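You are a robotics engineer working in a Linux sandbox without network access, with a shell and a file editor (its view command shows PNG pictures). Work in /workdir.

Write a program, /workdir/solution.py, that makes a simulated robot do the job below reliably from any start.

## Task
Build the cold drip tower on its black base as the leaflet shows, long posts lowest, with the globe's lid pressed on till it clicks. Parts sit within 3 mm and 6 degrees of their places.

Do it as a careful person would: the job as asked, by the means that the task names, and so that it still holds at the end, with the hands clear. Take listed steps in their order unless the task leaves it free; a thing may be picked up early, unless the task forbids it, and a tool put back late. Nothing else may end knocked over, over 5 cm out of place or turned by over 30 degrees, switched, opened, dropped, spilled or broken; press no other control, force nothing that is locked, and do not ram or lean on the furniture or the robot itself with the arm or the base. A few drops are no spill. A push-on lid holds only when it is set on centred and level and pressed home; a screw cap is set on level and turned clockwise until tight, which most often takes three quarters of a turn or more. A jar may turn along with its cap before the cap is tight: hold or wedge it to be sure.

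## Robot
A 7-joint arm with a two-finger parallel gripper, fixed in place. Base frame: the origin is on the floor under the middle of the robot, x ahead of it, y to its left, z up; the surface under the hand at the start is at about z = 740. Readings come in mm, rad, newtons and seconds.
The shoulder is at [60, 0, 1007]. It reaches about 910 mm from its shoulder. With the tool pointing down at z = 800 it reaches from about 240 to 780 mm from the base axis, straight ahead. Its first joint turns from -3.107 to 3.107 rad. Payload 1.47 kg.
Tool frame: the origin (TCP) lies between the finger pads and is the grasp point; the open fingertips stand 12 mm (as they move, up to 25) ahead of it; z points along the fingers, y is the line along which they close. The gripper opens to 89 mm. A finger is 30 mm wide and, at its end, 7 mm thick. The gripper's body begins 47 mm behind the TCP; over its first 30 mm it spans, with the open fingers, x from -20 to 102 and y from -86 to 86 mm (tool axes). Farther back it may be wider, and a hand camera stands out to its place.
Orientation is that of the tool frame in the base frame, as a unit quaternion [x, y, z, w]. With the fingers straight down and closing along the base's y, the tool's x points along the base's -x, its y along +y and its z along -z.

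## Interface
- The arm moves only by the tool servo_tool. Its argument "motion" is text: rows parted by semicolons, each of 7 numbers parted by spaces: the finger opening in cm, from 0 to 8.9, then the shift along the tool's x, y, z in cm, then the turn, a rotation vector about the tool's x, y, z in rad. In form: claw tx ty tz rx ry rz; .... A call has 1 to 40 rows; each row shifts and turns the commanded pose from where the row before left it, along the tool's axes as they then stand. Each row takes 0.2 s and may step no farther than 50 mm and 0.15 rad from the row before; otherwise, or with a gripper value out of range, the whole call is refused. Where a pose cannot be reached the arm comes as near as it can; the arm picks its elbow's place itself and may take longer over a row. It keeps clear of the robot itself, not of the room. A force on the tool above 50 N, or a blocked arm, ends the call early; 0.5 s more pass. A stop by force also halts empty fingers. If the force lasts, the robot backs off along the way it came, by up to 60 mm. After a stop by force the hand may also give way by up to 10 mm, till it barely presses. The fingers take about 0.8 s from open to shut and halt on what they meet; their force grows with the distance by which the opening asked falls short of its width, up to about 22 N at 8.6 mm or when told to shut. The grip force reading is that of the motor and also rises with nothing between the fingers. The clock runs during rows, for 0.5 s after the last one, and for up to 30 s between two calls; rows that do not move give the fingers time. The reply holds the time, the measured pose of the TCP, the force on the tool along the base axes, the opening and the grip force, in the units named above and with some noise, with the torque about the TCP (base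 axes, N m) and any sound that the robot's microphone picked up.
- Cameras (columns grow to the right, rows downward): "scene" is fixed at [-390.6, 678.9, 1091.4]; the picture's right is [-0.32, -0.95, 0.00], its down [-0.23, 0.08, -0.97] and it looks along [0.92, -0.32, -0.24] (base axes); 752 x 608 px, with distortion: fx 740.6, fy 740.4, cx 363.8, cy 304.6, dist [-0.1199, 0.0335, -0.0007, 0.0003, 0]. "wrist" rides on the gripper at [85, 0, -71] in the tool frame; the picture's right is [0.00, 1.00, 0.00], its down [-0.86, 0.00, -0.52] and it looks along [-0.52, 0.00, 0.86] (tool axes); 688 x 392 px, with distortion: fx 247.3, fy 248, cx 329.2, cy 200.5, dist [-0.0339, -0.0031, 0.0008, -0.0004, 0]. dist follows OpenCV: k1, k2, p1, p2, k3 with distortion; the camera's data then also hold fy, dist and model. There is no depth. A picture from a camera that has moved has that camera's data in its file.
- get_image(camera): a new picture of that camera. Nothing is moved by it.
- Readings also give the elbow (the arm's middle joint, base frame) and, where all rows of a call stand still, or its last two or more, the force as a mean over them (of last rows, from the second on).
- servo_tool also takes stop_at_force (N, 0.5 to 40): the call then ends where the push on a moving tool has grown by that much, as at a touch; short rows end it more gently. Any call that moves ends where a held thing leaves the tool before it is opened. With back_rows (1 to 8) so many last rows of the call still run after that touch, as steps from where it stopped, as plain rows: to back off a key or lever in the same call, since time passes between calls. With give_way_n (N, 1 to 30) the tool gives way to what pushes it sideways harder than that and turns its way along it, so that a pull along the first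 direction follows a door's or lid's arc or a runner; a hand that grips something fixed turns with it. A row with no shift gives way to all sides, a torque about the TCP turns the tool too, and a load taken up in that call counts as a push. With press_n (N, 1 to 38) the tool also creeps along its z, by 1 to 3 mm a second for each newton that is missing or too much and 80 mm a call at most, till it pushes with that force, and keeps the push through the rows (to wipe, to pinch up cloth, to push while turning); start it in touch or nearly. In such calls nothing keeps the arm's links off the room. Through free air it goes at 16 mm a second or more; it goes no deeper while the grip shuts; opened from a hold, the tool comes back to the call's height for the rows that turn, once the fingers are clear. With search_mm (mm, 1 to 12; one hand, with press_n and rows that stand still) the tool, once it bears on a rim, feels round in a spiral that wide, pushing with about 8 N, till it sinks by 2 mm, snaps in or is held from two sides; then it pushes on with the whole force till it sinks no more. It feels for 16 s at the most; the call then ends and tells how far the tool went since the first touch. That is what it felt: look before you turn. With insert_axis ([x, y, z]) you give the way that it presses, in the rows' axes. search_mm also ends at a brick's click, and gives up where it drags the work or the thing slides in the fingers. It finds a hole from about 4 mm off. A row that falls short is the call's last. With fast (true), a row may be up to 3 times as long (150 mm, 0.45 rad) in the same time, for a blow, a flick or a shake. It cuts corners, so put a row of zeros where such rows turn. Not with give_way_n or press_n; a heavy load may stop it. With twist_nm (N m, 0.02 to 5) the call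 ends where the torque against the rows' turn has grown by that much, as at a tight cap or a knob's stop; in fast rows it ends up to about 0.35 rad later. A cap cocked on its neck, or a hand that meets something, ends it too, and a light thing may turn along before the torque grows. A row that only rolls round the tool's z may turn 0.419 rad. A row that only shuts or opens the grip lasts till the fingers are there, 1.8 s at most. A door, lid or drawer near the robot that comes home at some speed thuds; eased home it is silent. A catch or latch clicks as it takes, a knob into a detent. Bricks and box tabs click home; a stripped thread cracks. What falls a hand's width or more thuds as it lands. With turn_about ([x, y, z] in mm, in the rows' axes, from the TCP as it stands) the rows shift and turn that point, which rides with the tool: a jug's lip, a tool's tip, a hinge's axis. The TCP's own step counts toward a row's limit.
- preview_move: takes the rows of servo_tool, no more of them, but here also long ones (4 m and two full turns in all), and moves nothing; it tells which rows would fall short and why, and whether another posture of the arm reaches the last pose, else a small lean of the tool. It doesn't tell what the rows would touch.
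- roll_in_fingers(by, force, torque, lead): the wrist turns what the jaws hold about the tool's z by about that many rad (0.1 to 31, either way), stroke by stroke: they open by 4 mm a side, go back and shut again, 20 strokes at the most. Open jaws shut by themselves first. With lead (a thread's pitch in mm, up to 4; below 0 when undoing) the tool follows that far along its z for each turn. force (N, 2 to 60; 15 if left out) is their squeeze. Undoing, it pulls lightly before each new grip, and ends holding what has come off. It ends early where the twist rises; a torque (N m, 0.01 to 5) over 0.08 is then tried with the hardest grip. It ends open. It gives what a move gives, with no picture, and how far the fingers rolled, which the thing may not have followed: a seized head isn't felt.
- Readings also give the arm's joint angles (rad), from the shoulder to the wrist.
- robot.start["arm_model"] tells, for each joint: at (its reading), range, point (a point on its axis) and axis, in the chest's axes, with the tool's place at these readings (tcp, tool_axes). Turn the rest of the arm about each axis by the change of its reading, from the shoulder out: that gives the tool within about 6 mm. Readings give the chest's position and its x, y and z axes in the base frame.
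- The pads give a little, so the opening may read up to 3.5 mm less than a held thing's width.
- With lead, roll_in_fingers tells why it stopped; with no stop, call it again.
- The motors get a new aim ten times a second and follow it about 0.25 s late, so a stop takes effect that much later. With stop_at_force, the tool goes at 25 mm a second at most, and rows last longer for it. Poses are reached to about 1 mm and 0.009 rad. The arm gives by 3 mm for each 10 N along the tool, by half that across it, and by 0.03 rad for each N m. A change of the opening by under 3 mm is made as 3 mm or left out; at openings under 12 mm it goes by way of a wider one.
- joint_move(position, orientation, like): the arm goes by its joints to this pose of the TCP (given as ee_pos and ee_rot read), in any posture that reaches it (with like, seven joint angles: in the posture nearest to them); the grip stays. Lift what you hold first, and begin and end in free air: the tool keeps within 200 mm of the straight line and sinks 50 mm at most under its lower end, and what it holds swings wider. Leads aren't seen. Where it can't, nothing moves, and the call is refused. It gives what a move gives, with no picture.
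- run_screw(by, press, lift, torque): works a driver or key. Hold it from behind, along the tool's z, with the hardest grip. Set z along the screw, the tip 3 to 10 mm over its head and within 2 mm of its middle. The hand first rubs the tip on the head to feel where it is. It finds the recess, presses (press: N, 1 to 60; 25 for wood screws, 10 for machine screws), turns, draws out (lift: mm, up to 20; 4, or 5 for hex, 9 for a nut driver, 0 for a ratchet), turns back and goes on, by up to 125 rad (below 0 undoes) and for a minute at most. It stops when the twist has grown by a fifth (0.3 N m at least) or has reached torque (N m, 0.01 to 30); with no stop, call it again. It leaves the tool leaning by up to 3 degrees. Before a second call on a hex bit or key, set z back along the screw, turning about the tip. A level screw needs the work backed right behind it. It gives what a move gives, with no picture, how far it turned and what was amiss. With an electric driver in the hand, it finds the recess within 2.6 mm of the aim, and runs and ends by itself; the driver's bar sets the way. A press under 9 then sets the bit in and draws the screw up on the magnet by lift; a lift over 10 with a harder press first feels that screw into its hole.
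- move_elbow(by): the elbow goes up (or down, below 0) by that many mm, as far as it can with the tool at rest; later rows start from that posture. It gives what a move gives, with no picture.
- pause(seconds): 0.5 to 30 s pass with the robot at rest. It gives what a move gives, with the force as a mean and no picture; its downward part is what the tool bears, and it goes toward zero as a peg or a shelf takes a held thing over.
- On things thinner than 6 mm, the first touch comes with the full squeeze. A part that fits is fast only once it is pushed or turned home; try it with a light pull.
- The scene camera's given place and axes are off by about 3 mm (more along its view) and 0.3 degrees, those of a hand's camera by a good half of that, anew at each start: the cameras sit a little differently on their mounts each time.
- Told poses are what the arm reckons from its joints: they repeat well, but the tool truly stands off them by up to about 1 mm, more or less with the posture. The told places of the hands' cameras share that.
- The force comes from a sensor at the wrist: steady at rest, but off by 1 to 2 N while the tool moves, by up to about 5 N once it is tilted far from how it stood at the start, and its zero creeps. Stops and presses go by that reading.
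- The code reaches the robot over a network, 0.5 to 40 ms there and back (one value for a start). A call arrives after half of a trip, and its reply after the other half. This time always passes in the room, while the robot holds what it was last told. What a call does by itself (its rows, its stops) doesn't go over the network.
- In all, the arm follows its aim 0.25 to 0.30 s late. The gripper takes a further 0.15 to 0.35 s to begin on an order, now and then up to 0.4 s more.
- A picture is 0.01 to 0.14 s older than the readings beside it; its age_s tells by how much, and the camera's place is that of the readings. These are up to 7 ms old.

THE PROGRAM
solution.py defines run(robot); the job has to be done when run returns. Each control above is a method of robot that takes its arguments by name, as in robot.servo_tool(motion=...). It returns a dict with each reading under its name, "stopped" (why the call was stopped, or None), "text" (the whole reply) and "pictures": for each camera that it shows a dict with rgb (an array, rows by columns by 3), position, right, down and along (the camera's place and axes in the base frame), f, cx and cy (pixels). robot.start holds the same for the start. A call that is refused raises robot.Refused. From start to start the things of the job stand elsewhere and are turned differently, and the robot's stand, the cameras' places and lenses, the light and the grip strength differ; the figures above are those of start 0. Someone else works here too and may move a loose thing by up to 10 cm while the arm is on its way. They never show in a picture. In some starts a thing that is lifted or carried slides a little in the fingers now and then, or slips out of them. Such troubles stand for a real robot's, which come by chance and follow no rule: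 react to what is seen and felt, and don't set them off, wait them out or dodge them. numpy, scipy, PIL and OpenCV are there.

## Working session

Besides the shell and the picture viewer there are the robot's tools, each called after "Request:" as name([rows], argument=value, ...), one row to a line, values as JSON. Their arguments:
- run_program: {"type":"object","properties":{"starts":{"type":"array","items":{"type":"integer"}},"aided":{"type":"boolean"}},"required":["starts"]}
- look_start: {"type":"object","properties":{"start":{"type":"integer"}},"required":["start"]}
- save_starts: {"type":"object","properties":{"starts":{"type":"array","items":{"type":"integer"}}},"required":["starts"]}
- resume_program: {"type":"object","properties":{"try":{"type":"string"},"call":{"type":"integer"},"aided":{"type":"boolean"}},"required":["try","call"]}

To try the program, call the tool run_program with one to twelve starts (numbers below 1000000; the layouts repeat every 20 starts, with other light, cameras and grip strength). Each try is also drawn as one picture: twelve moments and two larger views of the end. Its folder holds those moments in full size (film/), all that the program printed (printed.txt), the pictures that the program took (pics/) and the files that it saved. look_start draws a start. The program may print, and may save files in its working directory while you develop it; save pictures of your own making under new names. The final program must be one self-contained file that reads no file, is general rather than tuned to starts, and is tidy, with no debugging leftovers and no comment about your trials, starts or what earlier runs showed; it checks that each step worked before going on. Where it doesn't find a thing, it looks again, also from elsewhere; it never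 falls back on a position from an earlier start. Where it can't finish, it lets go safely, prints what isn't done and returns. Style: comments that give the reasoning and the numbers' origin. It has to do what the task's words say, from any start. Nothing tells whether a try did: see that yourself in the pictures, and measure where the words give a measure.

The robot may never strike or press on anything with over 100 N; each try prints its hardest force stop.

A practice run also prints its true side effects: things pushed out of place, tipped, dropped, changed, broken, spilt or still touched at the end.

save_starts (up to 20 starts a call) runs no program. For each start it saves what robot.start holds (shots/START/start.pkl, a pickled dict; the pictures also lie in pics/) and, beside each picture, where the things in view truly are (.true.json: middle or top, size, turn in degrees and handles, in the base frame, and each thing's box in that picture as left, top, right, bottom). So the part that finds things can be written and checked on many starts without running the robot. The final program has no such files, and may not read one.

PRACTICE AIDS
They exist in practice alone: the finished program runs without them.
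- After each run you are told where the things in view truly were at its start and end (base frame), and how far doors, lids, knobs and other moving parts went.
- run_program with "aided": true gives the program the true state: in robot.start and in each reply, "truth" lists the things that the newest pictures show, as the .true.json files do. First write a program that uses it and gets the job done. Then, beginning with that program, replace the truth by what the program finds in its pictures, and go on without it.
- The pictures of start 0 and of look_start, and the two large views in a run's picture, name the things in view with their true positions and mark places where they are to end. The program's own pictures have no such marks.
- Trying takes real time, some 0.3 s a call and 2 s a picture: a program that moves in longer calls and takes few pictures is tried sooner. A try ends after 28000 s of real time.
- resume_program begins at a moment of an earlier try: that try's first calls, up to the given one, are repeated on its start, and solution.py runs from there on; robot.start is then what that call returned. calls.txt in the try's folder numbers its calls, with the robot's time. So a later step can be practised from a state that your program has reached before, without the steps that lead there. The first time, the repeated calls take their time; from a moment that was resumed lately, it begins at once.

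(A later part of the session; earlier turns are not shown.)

```bash
cd /workdir && ls runs/041_start400/pics | grep png | tr '\n' ' '; echo; awk '$1>=150 && $1<=275' runs/041_start400/calls.txt | tr '\n' ';'; cat src/40_plan.py
```

```text
000_scene.png 000_wrist.png 004_wrist.png 006_wrist.png 009_wrist.png 011_wrist.png 014_wrist.png 016_wrist.png 019_wrist.png 021_wrist.png 024_wrist.png 026_wrist.png 029_wrist.png 032_wrist.png 034_wrist.png 037_wrist.png 040_wrist.png 047_wrist.png 050_wrist.png 059_wrist.png 062_wrist.png 068_wrist.png 070_wrist.png 078_wrist.png 080_wrist.png 086_wrist.png 089_wrist.png 098_wrist.png 100_wrist.png 107_wrist.png 110_wrist.png 116_wrist.png 119_wrist.png 125_wrist.png 128_wrist.png 133_wrist.png 136_wrist.png 144_wrist.png 147_wrist.png 152_wrist.png 155_wrist.png 163_wrist.png 166_wrist.png 174_wrist.png 177_wrist.png 182_wrist.png 184_wrist.png 193_wrist.png 195_wrist.png 202_wrist.png 204_wrist.png 213_wrist.png 215_wrist.png 222_wrist.png 225_wrist.png 233_wrist.png 235_wrist.png 242_wrist.png 244_wrist.png 253_wrist.png 255_wrist.png 262_wrist.png 264_wrist.png 284_wrist.png 286_wrist.png 292_wrist.png 294_wrist.png 300_wrist.png 302_wrist.png 307_wrist.png 309_wrist.png 318_wrist.png 325_wrist.png 331_wrist.png 334_wrist.png 336_wrist.png 338_wrist.png 340_wrist.png 343_wrist.png 345_wrist.png 347_wrist.png 355_wrist.png 357_wrist.png 359_wrist.png 361_wrist.png 363_wrist.png 369_wrist.png 371_wrist.png 380_wrist.png 382_wrist.png 385_wrist.png 388_wrist.png 390_wrist.png 395_wrist.png 397_wrist.png 417_wrist.png 419_wrist.png 421_wrist.png 423_wrist.png 
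150 279.4 s servo_tool;151 281.9 s servo_tool;152 283.9 s servo_tool;153 285.2 s servo_tool;154 285.2 s get_image;155 289.5 s servo_tool;156 289.6 s get_image;157 291.2 s servo_tool;158 292.1 s servo_tool;159 293.0 s servo_tool;160 294.0 s servo_tool;161 296.5 s servo_tool;162 297.8 s servo_tool;163 299.6 s servo_tool;164 299.6 s get_image;165 304.9 s servo_tool;166 304.9 s get_image;167 305.7 s servo_tool;168 308.2 s servo_tool;169 309.1 s servo_tool;170 310.7 s servo_tool;171 312.0 s servo_tool;172 312.0 s get_image;173 317.4 s servo_tool;174 317.4 s get_image;175 319.1 s servo_tool;176 320.0 s servo_tool;177 321.0 s servo_tool;178 321.9 s servo_tool;179 325.1 s servo_tool;180 326.6 s servo_tool;181 328.4 s servo_tool;182 328.4 s get_image;183 334.0 s servo_tool;184 334.0 s get_image;185 334.8 s servo_tool;186 337.2 s servo_tool;187 338.2 s servo_tool;188 339.1 s servo_tool;189 340.4 s servo_tool;190 341.8 s servo_tool;191 341.8 s get_image;192 346.8 s servo_tool;193 346.8 s get_image;194 348.5 s servo_tool;195 349.4 s servo_tool;196 350.3 s servo_tool;197 351.3 s servo_tool;198 354.4 s servo_tool;199 355.9 s servo_tool;200 357.7 s servo_tool;201 357.7 s get_image;202 363.0 s servo_tool;203 363.0 s get_image;204 363.7 s servo_tool;205 366.2 s servo_tool;206 367.1 s servo_tool;207 368.7 s servo_tool;208 370.0 s servo_tool;209 370.0 s get_image;210 375.8 s servo_tool;211 375.8 s get_image;212 377.5 s servo_tool;213 378.4 s servo_tool;214 379.4 s servo_tool;215 380.3 s servo_tool;216 383.6 s servo_tool;217 384.9 s servo_tool;218 386.6 s servo_tool;219 386.6 s get_image;220 392.1 s servo_tool;221 392.1 s get_image;222 392.8 s servo_tool;223 395.3 s servo_tool;224 396.2 s servo_tool;225 397.2 s servo_tool;226 399.0 s servo_tool;227 400.6 s servo_tool;228 400.6 s get_image;229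 405.5 s servo_tool;230 405.5 s get_image;231 407.5 s servo_tool;232 409.1 s servo_tool;233 410.2 s servo_tool;234 411.2 s servo_tool;235 412.1 s servo_tool;236 413.0 s servo_tool;237 414.0 s servo_tool;238 417.0 s servo_tool;239 418.2 s servo_tool;240 419.1 s servo_tool;241 420.0 s servo_tool;242 421.0 s servo_tool;243 421.9 s servo_tool;244 426.1 s servo_tool;245 427.6 s servo_tool;246 429.0 s servo_tool;247 430.7 s servo_tool;248 430.7 s get_image;249 435.6 s servo_tool;250 435.6 s get_image;251 436.4 s servo_tool;252 438.9 s servo_tool;253 439.8 s servo_tool;254 441.9 s servo_tool;255 443.4 s servo_tool;256 443.4 s get_image;257 448.1 s servo_tool;258 448.1 s get_image;259 449.6 s servo_tool;260 454.3 s servo_tool;261 455.6 s servo_tool;262 457.3 s servo_tool;263 457.3 s get_image;264 463.5 s servo_tool;265 463.6 s get_image;266 464.3 s servo_tool;267 466.8 s servo_tool;268 468.8 s servo_tool;269 470.2 s servo_tool;270 470.2 s get_image;271 475.6 s servo_tool;272 475.6 s get_image;273 477.3 s servo_tool;274 478.2 s servo_tool;275 479.1 s servo_tool;# ------------------------------------------------------------------------------------------- planning

DOWN = np.diag([1.0, -1.0, -1.0])   # the tool pointing down with its camera on the +x side
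CAMERA_PLACE = np.array([85.0, 0.0, -71.0])                                      # in tool axes, from the task
CAMERA_AXES = np.array([[0, 1, 0], [-0.857, 0, -0.515], [-0.515, 0, 0.857]]).T   # right, down, along


def to_polar(tcp, tool):
    """A pose as seen from the shoulder's axis: distance, bearing, height, the tool's lean (about the outward
    and the sideways direction; below 0 about the latter points it outward) and its twist (0: camera outward)."""
    bearing = np.arctan2(tcp[1], tcp[0] - SHOULDER[0])
    local = turn_z(-bearing) @ tool @ DOWN
    lean = turn_between(UP, local[:, 2])
    twist = turn(-lean) @ local
    return np.array([flat_gap(tcp, SHOULDER), bearing, tcp[2], lean[0], lean[1], np.arctan2(twist[1, 0], twist[0, 0])])


def from_polar(polar):
    polar = np.asarray(polar, float)
    tcp = SHOULDER * [1, 1, 0] + polar[..., :1] * level(polar[..., 1]) + polar[..., 2:3] * UP
    return tcp, turn_z(polar[..., 1]) @ turn(polar[..., 3:6] * [1, 1, 0]) @ turn_z(polar[..., 5]) @ DOWN


def dot(a, b):
    return np.sum(a * b, -1, keepdims=True)


def posture(tcp, tool):
    """How the arm stands at each pose with its elbow up: elbow, wrist, flange, and a strain that is 0 in
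    comfort and 1 at a limit. The lengths are those of the arm's model: upper arm 297.7, forearm 351.2 with its
    axis 12.75 degrees off the line to the wrist, then 76 across and 247 along the tool."""
    along = tool[..., 2]
    flange = tcp - 247 * along
    outward = unit(np.cross(along, np.cross(UP, flange - SHOULDER)))
    across = outward
    for _ in range(4):
        wrist = flange - 76 * across
        span = np.linalg.norm(wrist - SHOULDER, axis=-1, keepdims=True)
        line = (wrist - SHOULDER) / span
        above = unit(UP - line * line[..., 2:])
        cosine = np.clip((297.7 ** 2 + span ** 2 - 351.2 ** 2) / (2 * 297.7 * span), -1, 1)
        elbow = SHOULDER + 297.7 * (cosine * line + np.sqrt(1 - cosine ** 2) * above)
        forearm = unit(wrist - elbow)
        forearm = np.cos(0.2225) * forearm + np.sin(0.2225) * np.cross(np.cross(above, line), forearm)
        bend = forearm - along * dot(forearm, along)
        across = unit(bend + 0.05 * outward)
    roll = np.arctan2(dot(np.cross(across, tool[..., 0]), along), dot(across, tool[..., 0]))
    strains = [ramp(span, 590, 645), ramp(span, 265, 195),                    # stretched out, folded up
               ramp(np.linalg.norm(bend, axis=-1, keepdims=True), 0.45, 0.16),   # the wrist straight, where it flips
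               ramp(dot(forearm, along), -0.3, -0.75),                        # the wrist bent back on the forearm
               ramp(dot(across, outward), 0.2, -0.5),                         # the forearm rolled over
               ramp(np.abs(roll), 1.7, 2.65)]                                 # the last joint ends at 3.05
    return elbow, wrist, flange, np.max(strains, 0)[..., 0]


@functools.lru_cache(maxsize=None)
def hand_points(opening):
    """Points on the hand, how far the hand may stand out between them and past its rough model, and the
    numbers of a few of them, one in each 25 mm cube, that serve for a first rough test."""
    blocks = hand_blocks(opening)
    fine = [index < 8 and index % 4 < 2 for index in range(len(blocks))]
    skins = [block_skin(corners, 5 if near else 10) for corners, near in zip(blocks, fine)]
    points = np.concatenate(skins)
    _, few, cubes = np.unique(points // 25, axis=0, return_index=True, return_inverse=True)
    return points, np.repeat(np.where(fine, 0.0, 2.5), [len(skin) for skin in skins]), few, cubes.ravel()


def room(points, slack, things, bench=True):
    """For each row of points, the least distance to the things and to the bench, less the points' slack."""
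    least = (points[..., 2] - BENCH - slack).min(-1) if bench else np.full(points.shape[:-2], 99.0)
    for thing in things:
        least = np.minimum(least, (thing.distance(points) - slack).min(-1))
    return least


def hand_room(tcp, tool, opening, things, bench=True):
    """The same for the hand at each of the poses; it is exact up to 25 mm."""
    points, slack, few, cubes = hand_points(round(2 * opening) / 2)
    least = (tcp[:, 2:] + tool[:, 2] @ points.T - BENCH - slack).min(1) if bench else np.full(len(tcp), 99.0)
    rough = tcp[:, None] + points[few] @ tool.transpose(0, 2, 1)
    for thing in things:
        close = thing.distance(rough) < 60
        poses, near = close.any(1), close.any(0)[cubes]
        if poses.any():
            placed = tcp[poses, None] + points[near] @ tool[poses].transpose(0, 2, 1)
            least[poses] = np.minimum(least[poses], room(placed, slack[near], [thing], bench=False))
    return least


def arm_room(tcp, tool, things):
    """The same for the forearm and wrist, taken as 110 and 92 mm thick; the elbow strays a little from the top."""
    elbow, wrist, flange, _ = posture(tcp, tool)
    spine = np.concatenate([np.linspace(elbow, wrist, 14, axis=1), np.linspace(wrist, flange, 4, axis=1),
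                            np.linspace(flange, tcp - 170 * tool[..., 2], 4, axis=1)], 1)
    return room(spine, np.r_[np.full(14, 55.0), np.full(8, 46.0)], things)


# How each kind is held: the height on it where the pads' middle goes, its width there, how far the fingertips
# reach past that, and how far it is lifted and lowered in a straight line to clear its seat.
HOLDS = {
    'carafe': (65, 43.6, 8, 25), 'long post': (80, 18, 12, 25), 'short post': (56, 18, 12, 25),
    'plate': (6.5, 53.7, 5, 35), 'cylinder': (62, 53.7, 10, 40), 'disc': (31, 11.7, 4.5, 55),
    'spreader': (11.5, 55.8, 4.5, 20), 'globe': (87, 47.3, 8, 35), 'lid': (12.5, 51.7, 5.5, 20),
    'rod': (90, 18, 5.5, 92),
}
# Further holds, for moving aside a part that lies with its usual hold out of reach: height and width again.
SIDE_HOLDS = {'carafe': [(20, 66.2)], 'long post': [(50, 18), (18, 18)], 'short post': [(35, 18), (15, 18)],
              'cylinder': [(42, 53.7)], 'globe': [(47, 74.2)], 'rod': [(56, 6), (36, 6)]}
# How far over its seat a part's foot enters what it goes into, and at what height it bears if it misses.
SEATS = {
    'carafe': (6, 6), 'long post': (12, 10.5), 'short post': (11, 10.5), 'plate': (23, 23), 'cylinder': (28, 14),
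    'disc': (43, 43), 'spreader': (6, 6), 'upper plate': (12, 12), 'globe': (21, 11), 'lid': (6, 6), 'rod': (79, 79),
}
BACK_OFF = 55.0   # the hand comes and goes along its own axis over this distance

# The hand's pose in a thing's own axes, and the height and width at which the pads meet the thing.
Grasp = collections.namedtuple('Grasp', 'tcp tool height width')
# The hand's pose on a thing where it stands, the opening that it comes and goes with, and how awkward that is.
Stance = collections.namedtuple('Stance', 'tcp tool grasp opening cost')


def grasp_on(thing, height, width, pitch, spin):
    """The grasp that pinches a thing across its axis, pitched about the line between the pads and spun about
    that axis."""
    tool = turn_z(spin) @ turn([0, -pitch, 0]) @ DOWN
    # A plate is too wide for the hand, so one finger goes into its hole. The flat pad meets the hole's wall
    # with its corners, 17 mm from the middle, and the other pad meets the rim at 71.
    pinch = height * UP + (44 * level(spin + np.pi / 2) if thing.kind == 'plate' else 0)
    # Pitched fingers take the thing nearer their lower corner, which keeps that corner off what lies beneath.
    tcp = pinch - tool @ [-8 * np.sin(pitch), 0, fingertip(width) - HOLDS[thing.kind][2]]
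    corners = np.array([[-15, 0, fingertip(width)], [15, 0, fingertip(width)]]) @ tool.T
    if thing.tilt > 2.6:
        # A thing that lies on its head is taken with the other corner, which stays 2 mm over what it lies on.
        tcp = (thing.shape.height - 2) * UP - corners[np.argmax(corners[:, 2])]
    elif thing.tilt > 1 and width < 20:   # and so is a slim thing that lies on its side
        under = np.array([np.sign(pitch), 0, 0])
        depth = np.clip(thing.place(pinch)[2] - BENCH, 4, max(width / 2, 6)) - 2
        tcp = tcp - under * max(((tcp + corners) @ under).max() - depth, 0)
    return Grasp(tcp, tool, height, width)


def grasps_on(thing, aside):
    """All grasps worth trying, each with the angle between the hand and the thing's axis and with how poor it is."""
    fallen, plate = thing.tilt > 0.1, thing.kind == 'plate'
    holds = [HOLDS[thing.kind][:2]] + SIDE_HOLDS.get(thing.kind, []) * (aside and fallen)
    # A plate is best pinched half way between two of its small holes, where the posts' pins come through.
    offs = np.radians(np.arange(-60, 60, 12)) if plate else [0]
    pitches = range(-156, 157, 3) if thing.tilt > 2.6 else range(-120, 121, 8) if fallen else range(-96, 97, 8)
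    for pitch in np.radians(sorted(pitches, key=abs)):
        for off in offs:
            for hold in holds:
                yield grasp_on(thing, *hold, pitch, off - np.pi / 6 * plate), abs(pitch), off ** 2 + (hold != holds[0])
    if plate and aside and fallen:   # on its edge it is pinched by its faces, with the fingertips 22 mm in from the rim
        for off in offs:
            for roll in (0, np.pi):
                tool = turn_z(off) @ turn([0, -np.pi / 2, 0]) @ turn_z(np.pi / 2 + roll)
                yield Grasp(6 * UP - (49 + fingertip(12)) * tool[:, 2], tool, 6, 12), np.pi / 2, 0


def best_stance(thing, grasp, others, placing=False, failed=()):
    """The best way for the hand to stand on a thing with this grasp, or None; it shuns stances like the failed ones.
    The grasp may be spun freely about the thing's axis, but by thirds where a plate's holes have to meet the posts."""
    width, rise, fallen = grasp.width, HOLDS[thing.kind][3], thing.tilt > 0.1
    by_thirds = thing.kind == 'plate' and not (fallen and placing)
    spins = np.radians(np.arange(0, 360, 120 if by_thirds else 10))
    if fallen and thing.kind != 'plate':   # one of the spins has the pads side by side and level
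        spins += np.arctan2(thing.axes[2, 1], thing.axes[2, 0])
    spun = thing.axes @ turn_z(spins)
    tcp, tool = thing.foot + spun @ grasp.tcp, spun @ grasp.tool
    strain = np.max([posture(place, tool)[3] for place in (tcp, tcp - BACK_OFF * tool[..., 2], tcp + rise * UP)], 0)
    keep = (strain < 1) & (hand_room(tcp, tool, width, []) > (-3 if placing and not fallen else 0.8))
    if not keep.any():
        return None
    tcp, tool, strain = tcp[keep], tool[keep], strain[keep]
    back, above = tcp - BACK_OFF * tool[..., 2], tcp + rise * UP
    twist = np.array([to_polar(*pose)[5] for pose in zip(tcp, tool)])
    links = np.minimum(arm_room(tcp, tool, others), arm_room(back, tool, others))
    cost = (3 * strain ** 2 + 0.15 * twist ** 2 + 1.5 * np.arccos(np.clip(-tool[:, 2, 2], -1, 1)) ** 2
            + np.where(links > 0, 4 * ramp(links, 30, 0) ** 2, np.inf))
    for stance in failed:
        cost += 3 * ((np.linalg.norm(tcp - stance.tcp, axis=1) < 15) & (np.sum(tool * stance.tool, (1, 2)) > 2.85))
    shut = np.minimum(hand_room(tcp, tool, width, others, bench=False), hand_room(above, tool, width, others))
    # Inside the cylinder the fingers, whose model is a little stout, have room for 2.5 mm a side and no more.
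    inside = placing and thing.kind == 'disc' and thing.foot[2] > BENCH + 50
    best = None
    for gap in (2.5,) if inside else (2.5, 6.0) if placing else (4.0, 7.0, 10.0):
        opening = min(width + 2 * gap, 88)
        clear = np.min([shut] + [hand_room(tcp + share * (back - tcp), tool, opening, others, bench=False)
                                 for share in (0, 0.25, 0.5, 1)], 0)
        total = cost + np.where(clear > (-2 if inside else 0.5), 3 * ramp(clear, 8, -2) ** 2, np.inf) + 1.0 / gap
        if fallen:   # pads that are not level come nearer to the bench as they open, and its height is known to 2 mm
            total[hand_room(tcp, tool, opening, []) < 0.8 + 4 * np.abs(tool[:, 2, 1])] = np.inf
        i = np.argmin(total)
        if np.isfinite(total[i]) and (best is None or total[i] < best.cost):
            best = Stance(tcp[i], tool[i], grasp, opening, total[i])
    return best


def plan_move(thing, goals, others, failed=(), aside=False):
    """The stance for picking a thing up that serves best also at one of the goals, and that goal. The goals all
    have the same tilt, and each comes with what it costs later on. Gives None twice if there is no way."""
    best, least = (None, None), np.inf
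    itself, tilt, soonest = Thing(thing.kind, (0, 0, 0)), goals[0][0].tilt, min(later for _, later in goals)
    # The hand has to lean at least by the difference between its angle to the thing's axis and the thing's tilt.
    trials = [(grasp, poor + (angle - tilt) ** 2, 1.5 * (angle - thing.tilt) ** 2, 1.5 * (angle - tilt) ** 2)
              for grasp, angle, poor in grasps_on(thing, aside)]
    for grasp, poor, lean_here, lean_there in sorted(trials, key=lambda trial: sum(trial[1:])):
        if poor + lean_here + lean_there + soonest > least:
            break
        if hand_room(grasp.tcp[None], grasp.tool[None], grasp.width + 2, [itself], bench=False) < -0.3:
            continue
        pick = best_stance(thing, grasp, others, failed=failed)
        for goal, later in goals if pick else []:
            if poor + pick.cost + lean_there + later < least:
                cost = poor + pick.cost + cost_of(best_stance(goal, grasp, others, placing=True))
                if cost + later < least:
                    best, least = (pick._replace(cost=cost), goal), cost + later
    return best


def cost_of(stance):
    return stance.cost if stance else np.inf


def lying_on(thing, others):
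    """Those of the others that lifting the thing would take along."""
    skin = thing.place(thing.shape.skin(6))
    swept = skin + np.arange(5, HOLDS[thing.kind][3], 5)[:, None, None] * UP
    return [other for other in others if other.middle[2] > thing.middle[2] and other.distance(swept).min() < -3]


def plan_shove(thing, others, inland):
    """A level stroke of the shut fingertips that pushes a part about 45 mm toward free room, but not away from the
    inland cells of the bench: the hand's first place, its axes and its last place. Gives None if there is none."""
    skin = thing.place(thing.shape.skin(5))
    ways = level(np.radians(np.arange(0, 360, 15)))
    clear = room(skin + np.multiply.outer([0, 15, 30, 45], ways)[:, :, None], 0, others, bench=False)
    base = next(other for other in others if other.kind == 'base')
    # The hand has room from about 200 mm off the tower's middle, and works best 470 mm from the shoulder's axis.
    worth = [min(gap, 30) + min(flat_gap(end, base.foot), 200) / 3 - abs(flat_gap(end, SHOULDER) - 470) / 6
             for gap, end in zip(clear[-1], thing.heart + 45 * ways)]
    # Hands that are nearly upright and little twisted come first.
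    leans = [(0, 0), *(0.4 * ways[::3, :2]), *(0.8 * ways[::3, :2])]
    tools = from_polar([[*to_polar(thing.heart, DOWN)[:3], *lean, twist] for lean in leans
                        for twist in sorted(np.arange(-2, 2.1, 0.5), key=abs)])[1]
    lowest = np.r_[thing.heart[:2], skin[:, 2].min()] - fingertip(0) * tools[..., 2]
    lowest[:, 2] += np.abs(tools[:, 2, :2]) @ [15, 7]   # for the fingertips' lowest corner
    # The fingertips pass just over what the part lies on, or else over the posts' board or a plate beside it.
    for i, lift in itertools.product(np.argsort(worth)[::-1], (3, 13)):
        now, then = (np.linalg.norm((inland - thing.heart - far * ways[i])[:, :2], axis=1).min() for far in (0, 45))
        if clear[1:, i].min() < min(clear[0, i], 0) - 1 or then > now + CELL:
            continue   # it would push something else along, or go toward the bench's edge
        first, fits = lowest + lift * UP, np.arange(len(tools))
        for _ in range(20):
            first[hand_room(first, tools, 0, [thing], bench=False) < 3] -= 5 * ways[i]
        for along, off in itertools.product((0, 50, 17, 34), (0, 25, BACK_OFF)):
            tcp, tool = (first + along * ways[i] - off * tools[..., 2])[fits], tools[fits]
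            fits = fits[(hand_room(tcp, tool, 0, others if along else others + [thing]) > 1.5)
                        & (arm_room(tcp, tool, others) > 0) & (posture(tcp, tool)[3] < 0.9)]
        if len(fits):
            return first[fits[0]], tools[fits[0]], first[fits[0]] + 50 * ways[i]
    return None


def polar_path(corners):
    """Poses along straight lines in polar terms, a row of the servo apart at most."""
    steps = [corners[0][None]]
    for a, b in zip(corners[:-1], corners[1:]):
        change = np.abs(b - a)
        length = np.linalg.norm([change[0], change[2], change[1] * max(a[0], b[0])])
        count = int(max(length / 36, (np.linalg.norm(change[3:5]) + change[5] + change[1]) / 0.13)) + 1
        steps.append(np.linspace(a, b, count + 1)[1:])
    return from_polar(np.concatenate(steps))


def plan_path(start, end, opening, load, things, floor):
    """A path between two polar poses: the lowest one from the floor up that is in reach and leaves 25 mm round the
    hand, the arm and the load (points in tool axes), or near its ends about as much as there is at those ends."""

    def raised(polar, height, ease):
        """A pose over this one; where that is out of reach it is drawn in, and its lean is eased."""
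        polar = polar.copy()
        polar[2] = max(polar[2], height)
        polar[3:5] *= ease
        while polar[0] > 300 and np.linalg.norm(posture(*from_polar(polar))[1] - SHOULDER) > 625:
            polar[0] -= 10
        return polar

    best, least = None, np.inf
    lowest = max(min(start[2], end[2]), floor)
    for height in [lowest, *np.arange(max(start[2], end[2], floor), 1240, 35)]:
        for ease in (1.0, 0.4) if np.abs([start[3:5], end[3:5]]).max() > 0.2 else (1.0,):
            tcp, tool = polar_path([start, raised(start, height, 1), raised(start, height, ease),
                                    raised(end, height, ease), raised(end, height, 1), end])
            clear = np.minimum(hand_room(tcp, tool, opening, things), arm_room(tcp, tool, things))
            if len(load):
                clear = np.minimum(clear, room(tcp[:, None] + load @ tool.transpose(0, 2, 1), 0, things))
            from_ends = [np.maximum(clear[i], 0) - 1 + 0.2 * np.linalg.norm(tcp - tcp[i], axis=1) for i in (0, -1)]
            wanted = np.minimum(25, np.min(from_ends, 0))
            strain = posture(tcp, tool)[3]
            flaw = np.max(wanted - clear, initial=0) + 15 * (strain[1:-1] >= 1).any()
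            if flaw + (height - lowest) / 100 < least:
                best, least = (tcp, tool), flaw + (height - lowest) / 100
            if flaw == 0:
                return best
    return best


def looking_at(point, eye, twist=0.0):
    """The tool's pose with its camera at eye and the point a little above the picture's middle, where the
    fingers do not cover it. The camera is on the hand's outer side, or so much twisted away from there."""
    sight = unit(point - eye)
    right = turn_z(twist) @ unit(np.cross(eye - SHOULDER, UP))
    right = unit(right - sight * (right @ sight))
    along = turn(-0.25 * right) @ sight
    tool = Rotation.from_matrix(np.c_[right, np.cross(along, right), along] @ CAMERA_AXES.T).as_matrix()
    return eye - tool @ CAMERA_PLACE, tool


def viewpoints(point, distance, count, opening, things):
    """Poses of the hand that show a point from so many different sides."""
    bearing = np.arctan2(point[1], point[0] - SHOULDER[0])
    sights = unit(np.array([np.tan(slant) * level(bearing + side) + UP for slant in (0.3, 0.6, 0.85)
                            for side in np.radians(np.arange(0, 360, 30))]))
    eyes = np.concatenate([point + scale * distance * sights for scale in (1, 1.25, 1.6)])
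    sights = np.tile(sights, (3, 1))
    tcp, tool = (np.array(column) for column in zip(*[looking_at(point, eye) for eye in eyes]))
    clear = np.minimum(hand_room(tcp, tool, opening, things), arm_room(tcp, tool, things))
    blockers = [thing for thing in things if thing.distance(point) > 10]
    covered = np.array([hidden(point[None], eye, blockers)[0] for eye in eyes])
    strain = posture(tcp, tool)[3]
    # The fingertips stay above the height of the loose parts, as one of those may not be where it was seen.
    usable = (strain < 0.9) & (clear > 25) & (tcp[:, 2] > BENCH + 145)
    far = np.linalg.norm(eyes - point, axis=1) / distance
    worth = np.where(usable, -2.5 * strain - 0.5 * covered - 0.4 * far, -np.inf)
    chosen = []
    while len(chosen) < count and np.isfinite(worth).any():
        apart = np.min([np.linalg.norm(sights - sights[i], axis=1) for i in chosen], 0) if chosen else 1 - sights[:, 2]
        chosen.append(np.argmax(worth + np.minimum(apart, 0.9)))
        worth[chosen[-1]] = -np.inf
    return [(tcp[i], tool[i]) for i in chosen]
```

```bash
cd /workdir && python3 - <<'E'
import cv2,numpy as np
ims=[]
for n in ['244','253','255','262','264','284','286','292']:
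    im=cv2.imread(f'runs/041_start400/pics/{n}_wrist.png'); cv2.putText(im,n,(5,20),0,0.7,(0,255,255),2); ims.append(im)
cv2.imwrite('dev/t.png',np.vstack([np.hstack(ims[i:i+2]) for i in range(0,8,2)]))
E
cat runs/041_start400/pics/264_wrist.json | head -40; cat src/50_arm.py
```

```text
{"position": [572.2, 390.4, 1071.8], "right": [0.1003, -0.995, 0.0019], "down": [-0.8531, -0.0851, 0.5148], "along": [-0.512, -0.0532, -0.8574], "f": 247.3, "cx": 329.2, "cy": 200.5, "fy": 248.0, "dist": [-0.0339, -0.0031, 0.0008, -0.0004, 0], "model": "radial", "age_s": 0.03}# -------------------------------------------------------------------------------------------- the arm

SHORT = 'the arm fell short'
HIGH = 1170.0   # at this height the hand is well over the whole tower, which ends at 1050, and over the leaflet


class Arm:
    """Moves the hand by poses in the base frame, and takes the pictures."""

    def __init__(self, robot):
        self.robot = robot
        self.read(robot.start)
        self.aim = (self.tcp, self.tool)   # the pose that the robot holds as commanded
        self.opening = min(self.reply['width'], 89.0)
        self.camera = Camera()
        self.clicks = 0                    # how many the microphone has picked up

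    def read(self, reply):
        self.reply = reply
        self.tcp = np.array(reply['ee_pos'], float)
        self.tool = Rotation.from_quat(reply['ee_rot']).as_matrix()
        self.width = float(reply['width'])

    def polar(self):
        """The commanded pose in polar terms. The twist is counted the way round that the last joint took."""
        polar = to_polar(*self.aim)
        roll = self.reply['joint angles'][6]
        polar[5] = wrap(polar[5] + roll) - roll
        return polar

    def servo(self, poses, rest=0, **options):
        """Runs through the poses, one row each, and rests for some rows. Gives the reason if it was stopped."""
        poses = list(poses)
        poses += [poses[-1] if poses else self.aim] * rest
        for first in range(0, len(poses), 40):
            rows = []
            for tcp, tool in poses[first:first + 40]:
                shift = (tcp - self.aim[0]) @ self.aim[1]
                spin = Rotation.from_matrix(self.aim[1].T @ tool).as_rotvec()
                rows.append(' '.join('%.5f' % value for value in (self.opening / 10, *shift / 10, *spin)))
                self.aim = (tcp, tool)
            try:
                self.read(self.robot.servo_tool(motion='; '.join(rows), **options))
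            except self.robot.Refused as refusal:
                self.aim = (self.tcp, self.tool)
                return str(refusal)
            self.clicks += any(sound in str(self.reply.get('heard')) for sound in ('snap', 'click'))
            if self.reply['stopped'] or np.linalg.norm(self.tcp - self.aim[0]) > 8:
                self.aim = (self.tcp, self.tool)
                return self.reply['stopped'] or SHORT
        # Rows are relative, so the commanded pose is only reckoned. The joints move in steps of about 1 mm at
        # the tool; taking over half of what is read keeps the reckoning true without chasing those steps.
        if rest:
            lag = Rotation.from_matrix(self.aim[1].T @ self.tool).as_rotvec()
            self.aim = ((self.aim[0] + self.tcp) / 2, self.aim[1] @ turn(lag / 2))
        return None

    def line(self, tcp, tool=None, step=30.0, rest=1, **options):
        """A straight move in steps of so many mm."""
        start, axes = self.aim
        spin = Rotation.from_matrix(axes.T @ (axes if tool is None else tool)).as_rotvec()
        count = int(max(np.linalg.norm(tcp - start) / step, np.linalg.norm(spin) / 0.13)) + 1
        shares = np.arange(1, count + 1) / count
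        poses = [(start + share * (tcp - start), axes @ turn(share * spin)) for share in shares]
        return self.servo(poses, rest, **options)

    def trim(self, tcp, tool, within=0.45):
        """Steps on until the pose that is read, not only the commanded one, is the wanted one."""
        for _ in range(3):
            spin = Rotation.from_matrix(tool @ self.tool.T).as_rotvec()
            if np.linalg.norm((tcp - self.tcp) * [1, 1, 0.3]) < within and np.linalg.norm(spin) < 0.006:
                return
            self.line(self.aim[0] + tcp - self.tcp, turn(spin) @ self.aim[1])

    def change_posture(self, control, **arguments):
        """If the robot refuses, the arm carries on in the posture that it has."""
        try:
            self.read(control(**arguments))
        except self.robot.Refused:
            return
        self.aim = (self.tcp, self.tool)

    def raise_elbow(self):
        """All clearances are reckoned with the elbow up, but the arm may start with it, or let it drift, aside."""
        if self.reply['elbow'][2] < posture(self.tcp, self.tool)[0][2] - 30:
            self.change_posture(self.robot.move_elbow, by=300)

    def unwind(self, bearing):
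        """Goes by the joints to a high pose with all rolling joints in the middle of their ranges. The upper arm
        leans a little there, so that the pose itself sets the first joint."""
        tcp, tool = from_polar([520, bearing, HIGH, 0, 0, 0])
        self.change_posture(self.robot.joint_move, position=tcp.tolist(), like=[bearing, 0.24, 0, 1.15, 0, 1.75, 0],
                            orientation=Rotation.from_matrix(tool).as_quat().tolist())

    def grip(self, opening):
        self.opening = float(np.clip(opening, 0, 89))
        self.servo([], rest=2)

    def view(self):
        picture = self.robot.get_image(camera='wrist')['pictures']['wrist']
        return View(picture, self.camera, (self.tcp, self.tool, self.width))
```

View /workdir/dev/t.png

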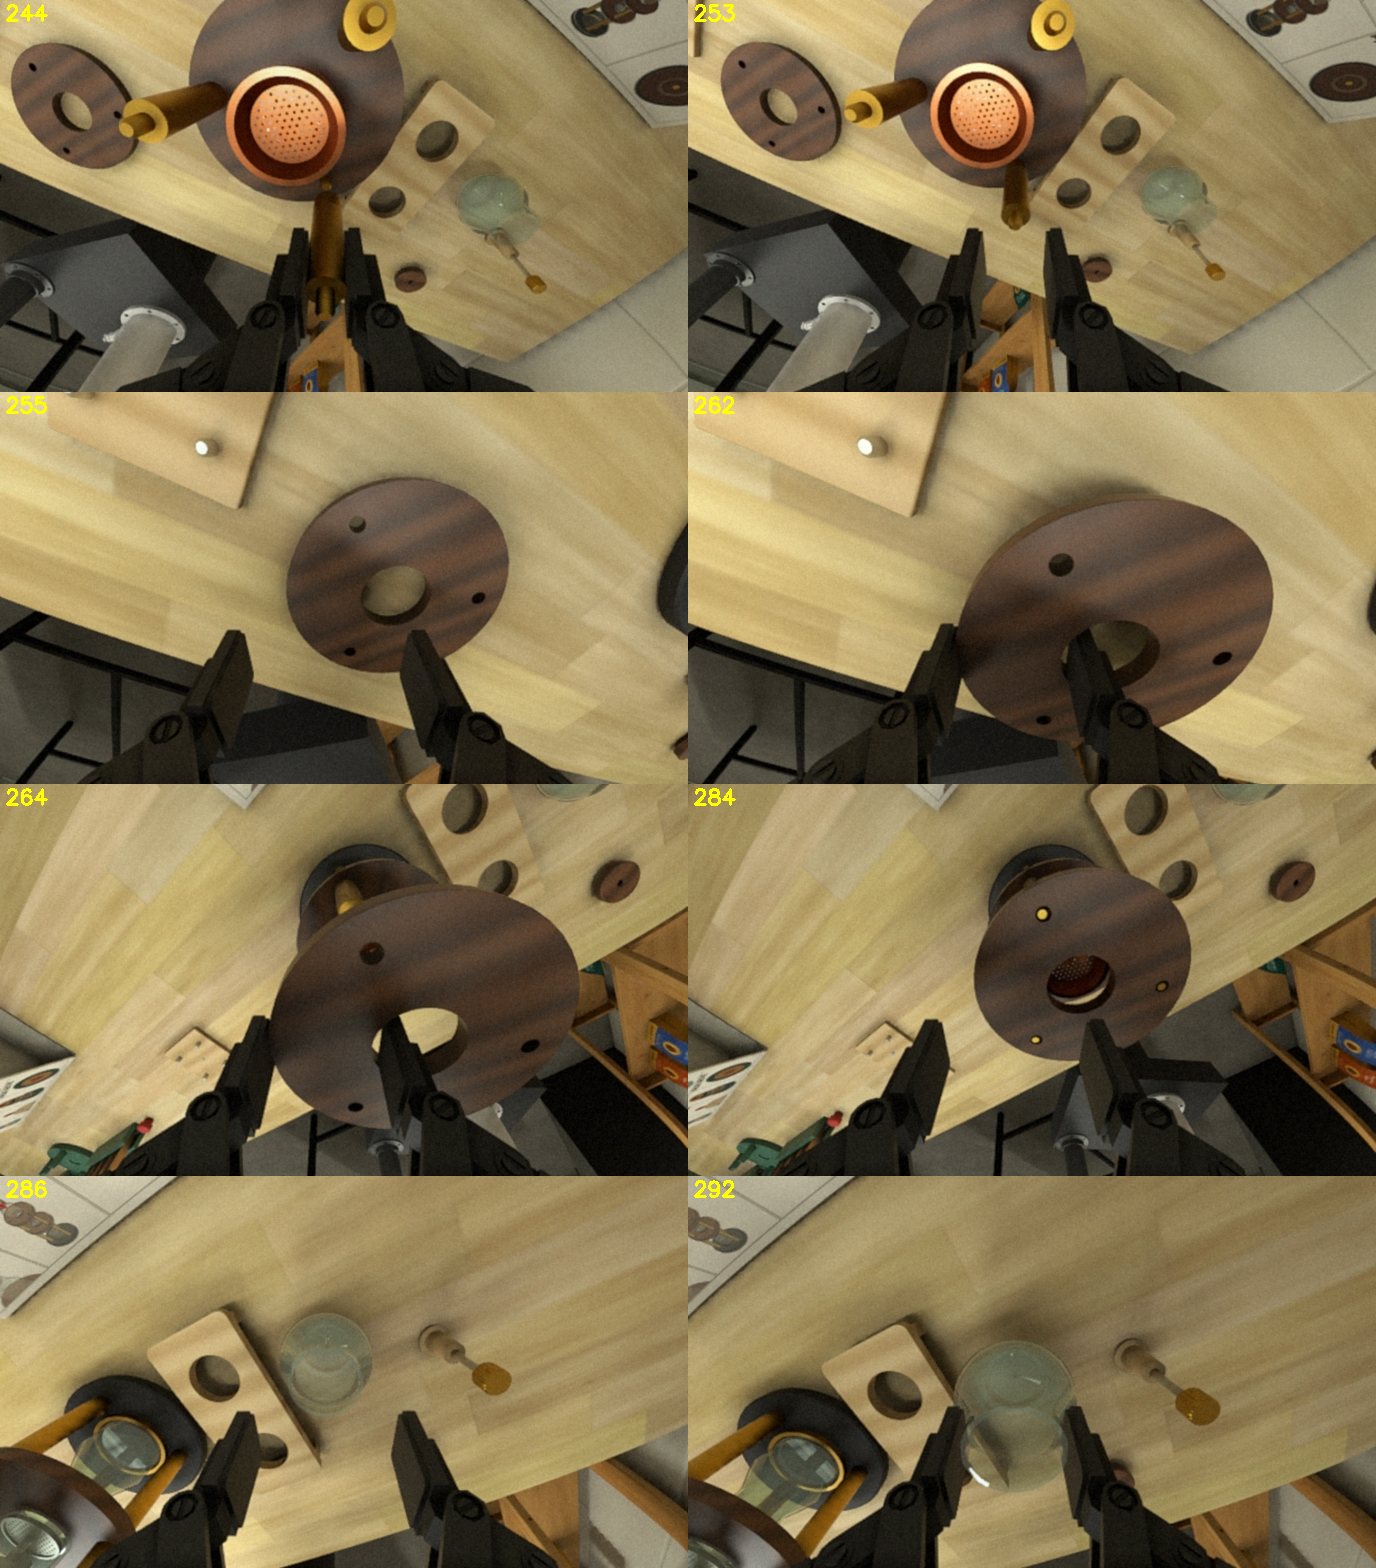

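```bash
cd /workdir && python3 - <<'E'
import cv2,numpy as np
def sheet(names,out,cols=3,scale=0.75):
    ims=[]
    for n in names:
        im=cv2.imread(f'runs/041_start400/pics/{n}_wrist.png'); cv2.putText(im,n,(5,20),0,0.7,(0,255,255),2); ims.append(cv2.resize(im,None,fx=scale,fy=scale,interpolation=cv2.INTER_AREA))
    while len(ims)%cols: ims.append(ims[0]*0)
    cv2.imwrite(out,np.vstack([np.hstack(ims[i:i+cols]) for i in range(0,len(ims),cols)]))
sheet('294 300 302 307 309 318 325 331 334 336 338 340 343 345 347'.split(),'dev/t.png')
sheet('355 357 359 361 363 369 371 380 382 385 388 390 395 397 417 419 421 423'.split(),'dev/t2.png')
E
awk '$1>=258' runs/041_start400/calls.txt | tr '\n' ';'
```

```text
258 448.1 s get_image;259 449.6 s servo_tool;260 454.3 s servo_tool;261 455.6 s servo_tool;262 457.3 s servo_tool;263 457.3 s get_image;264 463.5 s servo_tool;265 463.6 s get_image;266 464.3 s servo_tool;267 466.8 s servo_tool;268 468.8 s servo_tool;269 470.2 s servo_tool;270 470.2 s get_image;271 475.6 s servo_tool;272 475.6 s get_image;273 477.3 s servo_tool;274 478.2 s servo_tool;275 479.1 s servo_tool;276 480.1 s servo_tool;277 482.5 s servo_tool;278 483.8 s servo_tool;279 485.6 s servo_tool;280 485.6 s get_image;281 487.6 s servo_tool;282 489.5 s servo_tool;283 490.6 s servo_tool;284 493.4 s servo_tool;285 494.7 s servo_tool;286 500.5 s servo_tool;287 500.5 s get_image;288 501.3 s servo_tool;289 503.8 s servo_tool;290 505.3 s servo_tool;291 508.0 s servo_tool;292 508.0 s get_image;293 511.6 s servo_tool;294 516.9 s servo_tool;295 516.9 s get_image;296 520.8 s servo_tool;297 520.8 s get_image;298 524.2 s servo_tool;299 524.2 s get_image;300 527.1 s servo_tool;301 527.1 s get_image;302 533.9 s servo_tool;303 533.9 s get_image;304 538.7 s servo_tool;305 538.7 s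 get_image;306 542.5 s servo_tool;307 542.5 s get_image;308 552.6 s servo_tool;309 555.5 s servo_tool;310 558.8 s servo_tool;311 559.7 s servo_tool;312 561.5 s servo_tool;313 566.2 s servo_tool;314 566.2 s get_image;315 571.7 s servo_tool;316 571.7 s get_image;317 574.9 s servo_tool;318 574.9 s get_image;319 580.3 s servo_tool;320 580.3 s get_image;321 592.4 s servo_tool;322 592.4 s get_image;323 593.2 s servo_tool;324 595.7 s servo_tool;325 597.0 s servo_tool;326 599.7 s servo_tool;327 599.7 s get_image;328 607.2 s servo_tool;329 607.2 s get_image;330 611.4 s servo_tool;331 612.3 s servo_tool;332 613.2 s servo_tool;333 614.1 s servo_tool;334 617.5 s servo_tool;335 618.9 s servo_tool;336 620.6 s servo_tool;337 623.2 s servo_tool;338 623.2 s get_image;339 627.2 s servo_tool;340 627.2 s get_image;341 632.1 s servo_tool;342 632.1 s get_image;343 634.3 s move_elbow;344 637.8 s servo_tool;345 637.8 s get_image;346 641.9 s servo_tool;347 641.9 s get_image;348 642.7 s servo_tool;349 645.2 s servo_tool;350 646.7 s servo_tool;351 649.5 s servo_tool;352 649.5 s get_image;353 655.1 s servo_tool;354 655.1 s get_image;355 656.9 s servo_tool;356 657.9 s servo_tool;357 658.8 s servo_tool;358 660.6 s servo_tool;359 661.4 s servo_tool;360 662.3 s servo_tool;361 663.2 s servo_tool;362 664.2 s servo_tool;363 665.1 s servo_tool;364 666.7 s servo_tool;365 667.4 s servo_tool;366 668.3 s servo_tool;367 669.3 s servo_tool;368 670.2 s servo_tool;369 671.1 s servo_tool;370 679.1 s servo_tool;371 680.5 s servo_tool;372 682.2 s servo_tool;373 682.2 s get_image;374 688.1 s servo_tool;375 688.1 s get_image;376 692.9 s servo_tool;377 692.9 s get_image;378 696.0 s servo_tool;379 696.0 s get_image;380 699.1 s servo_tool;
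```

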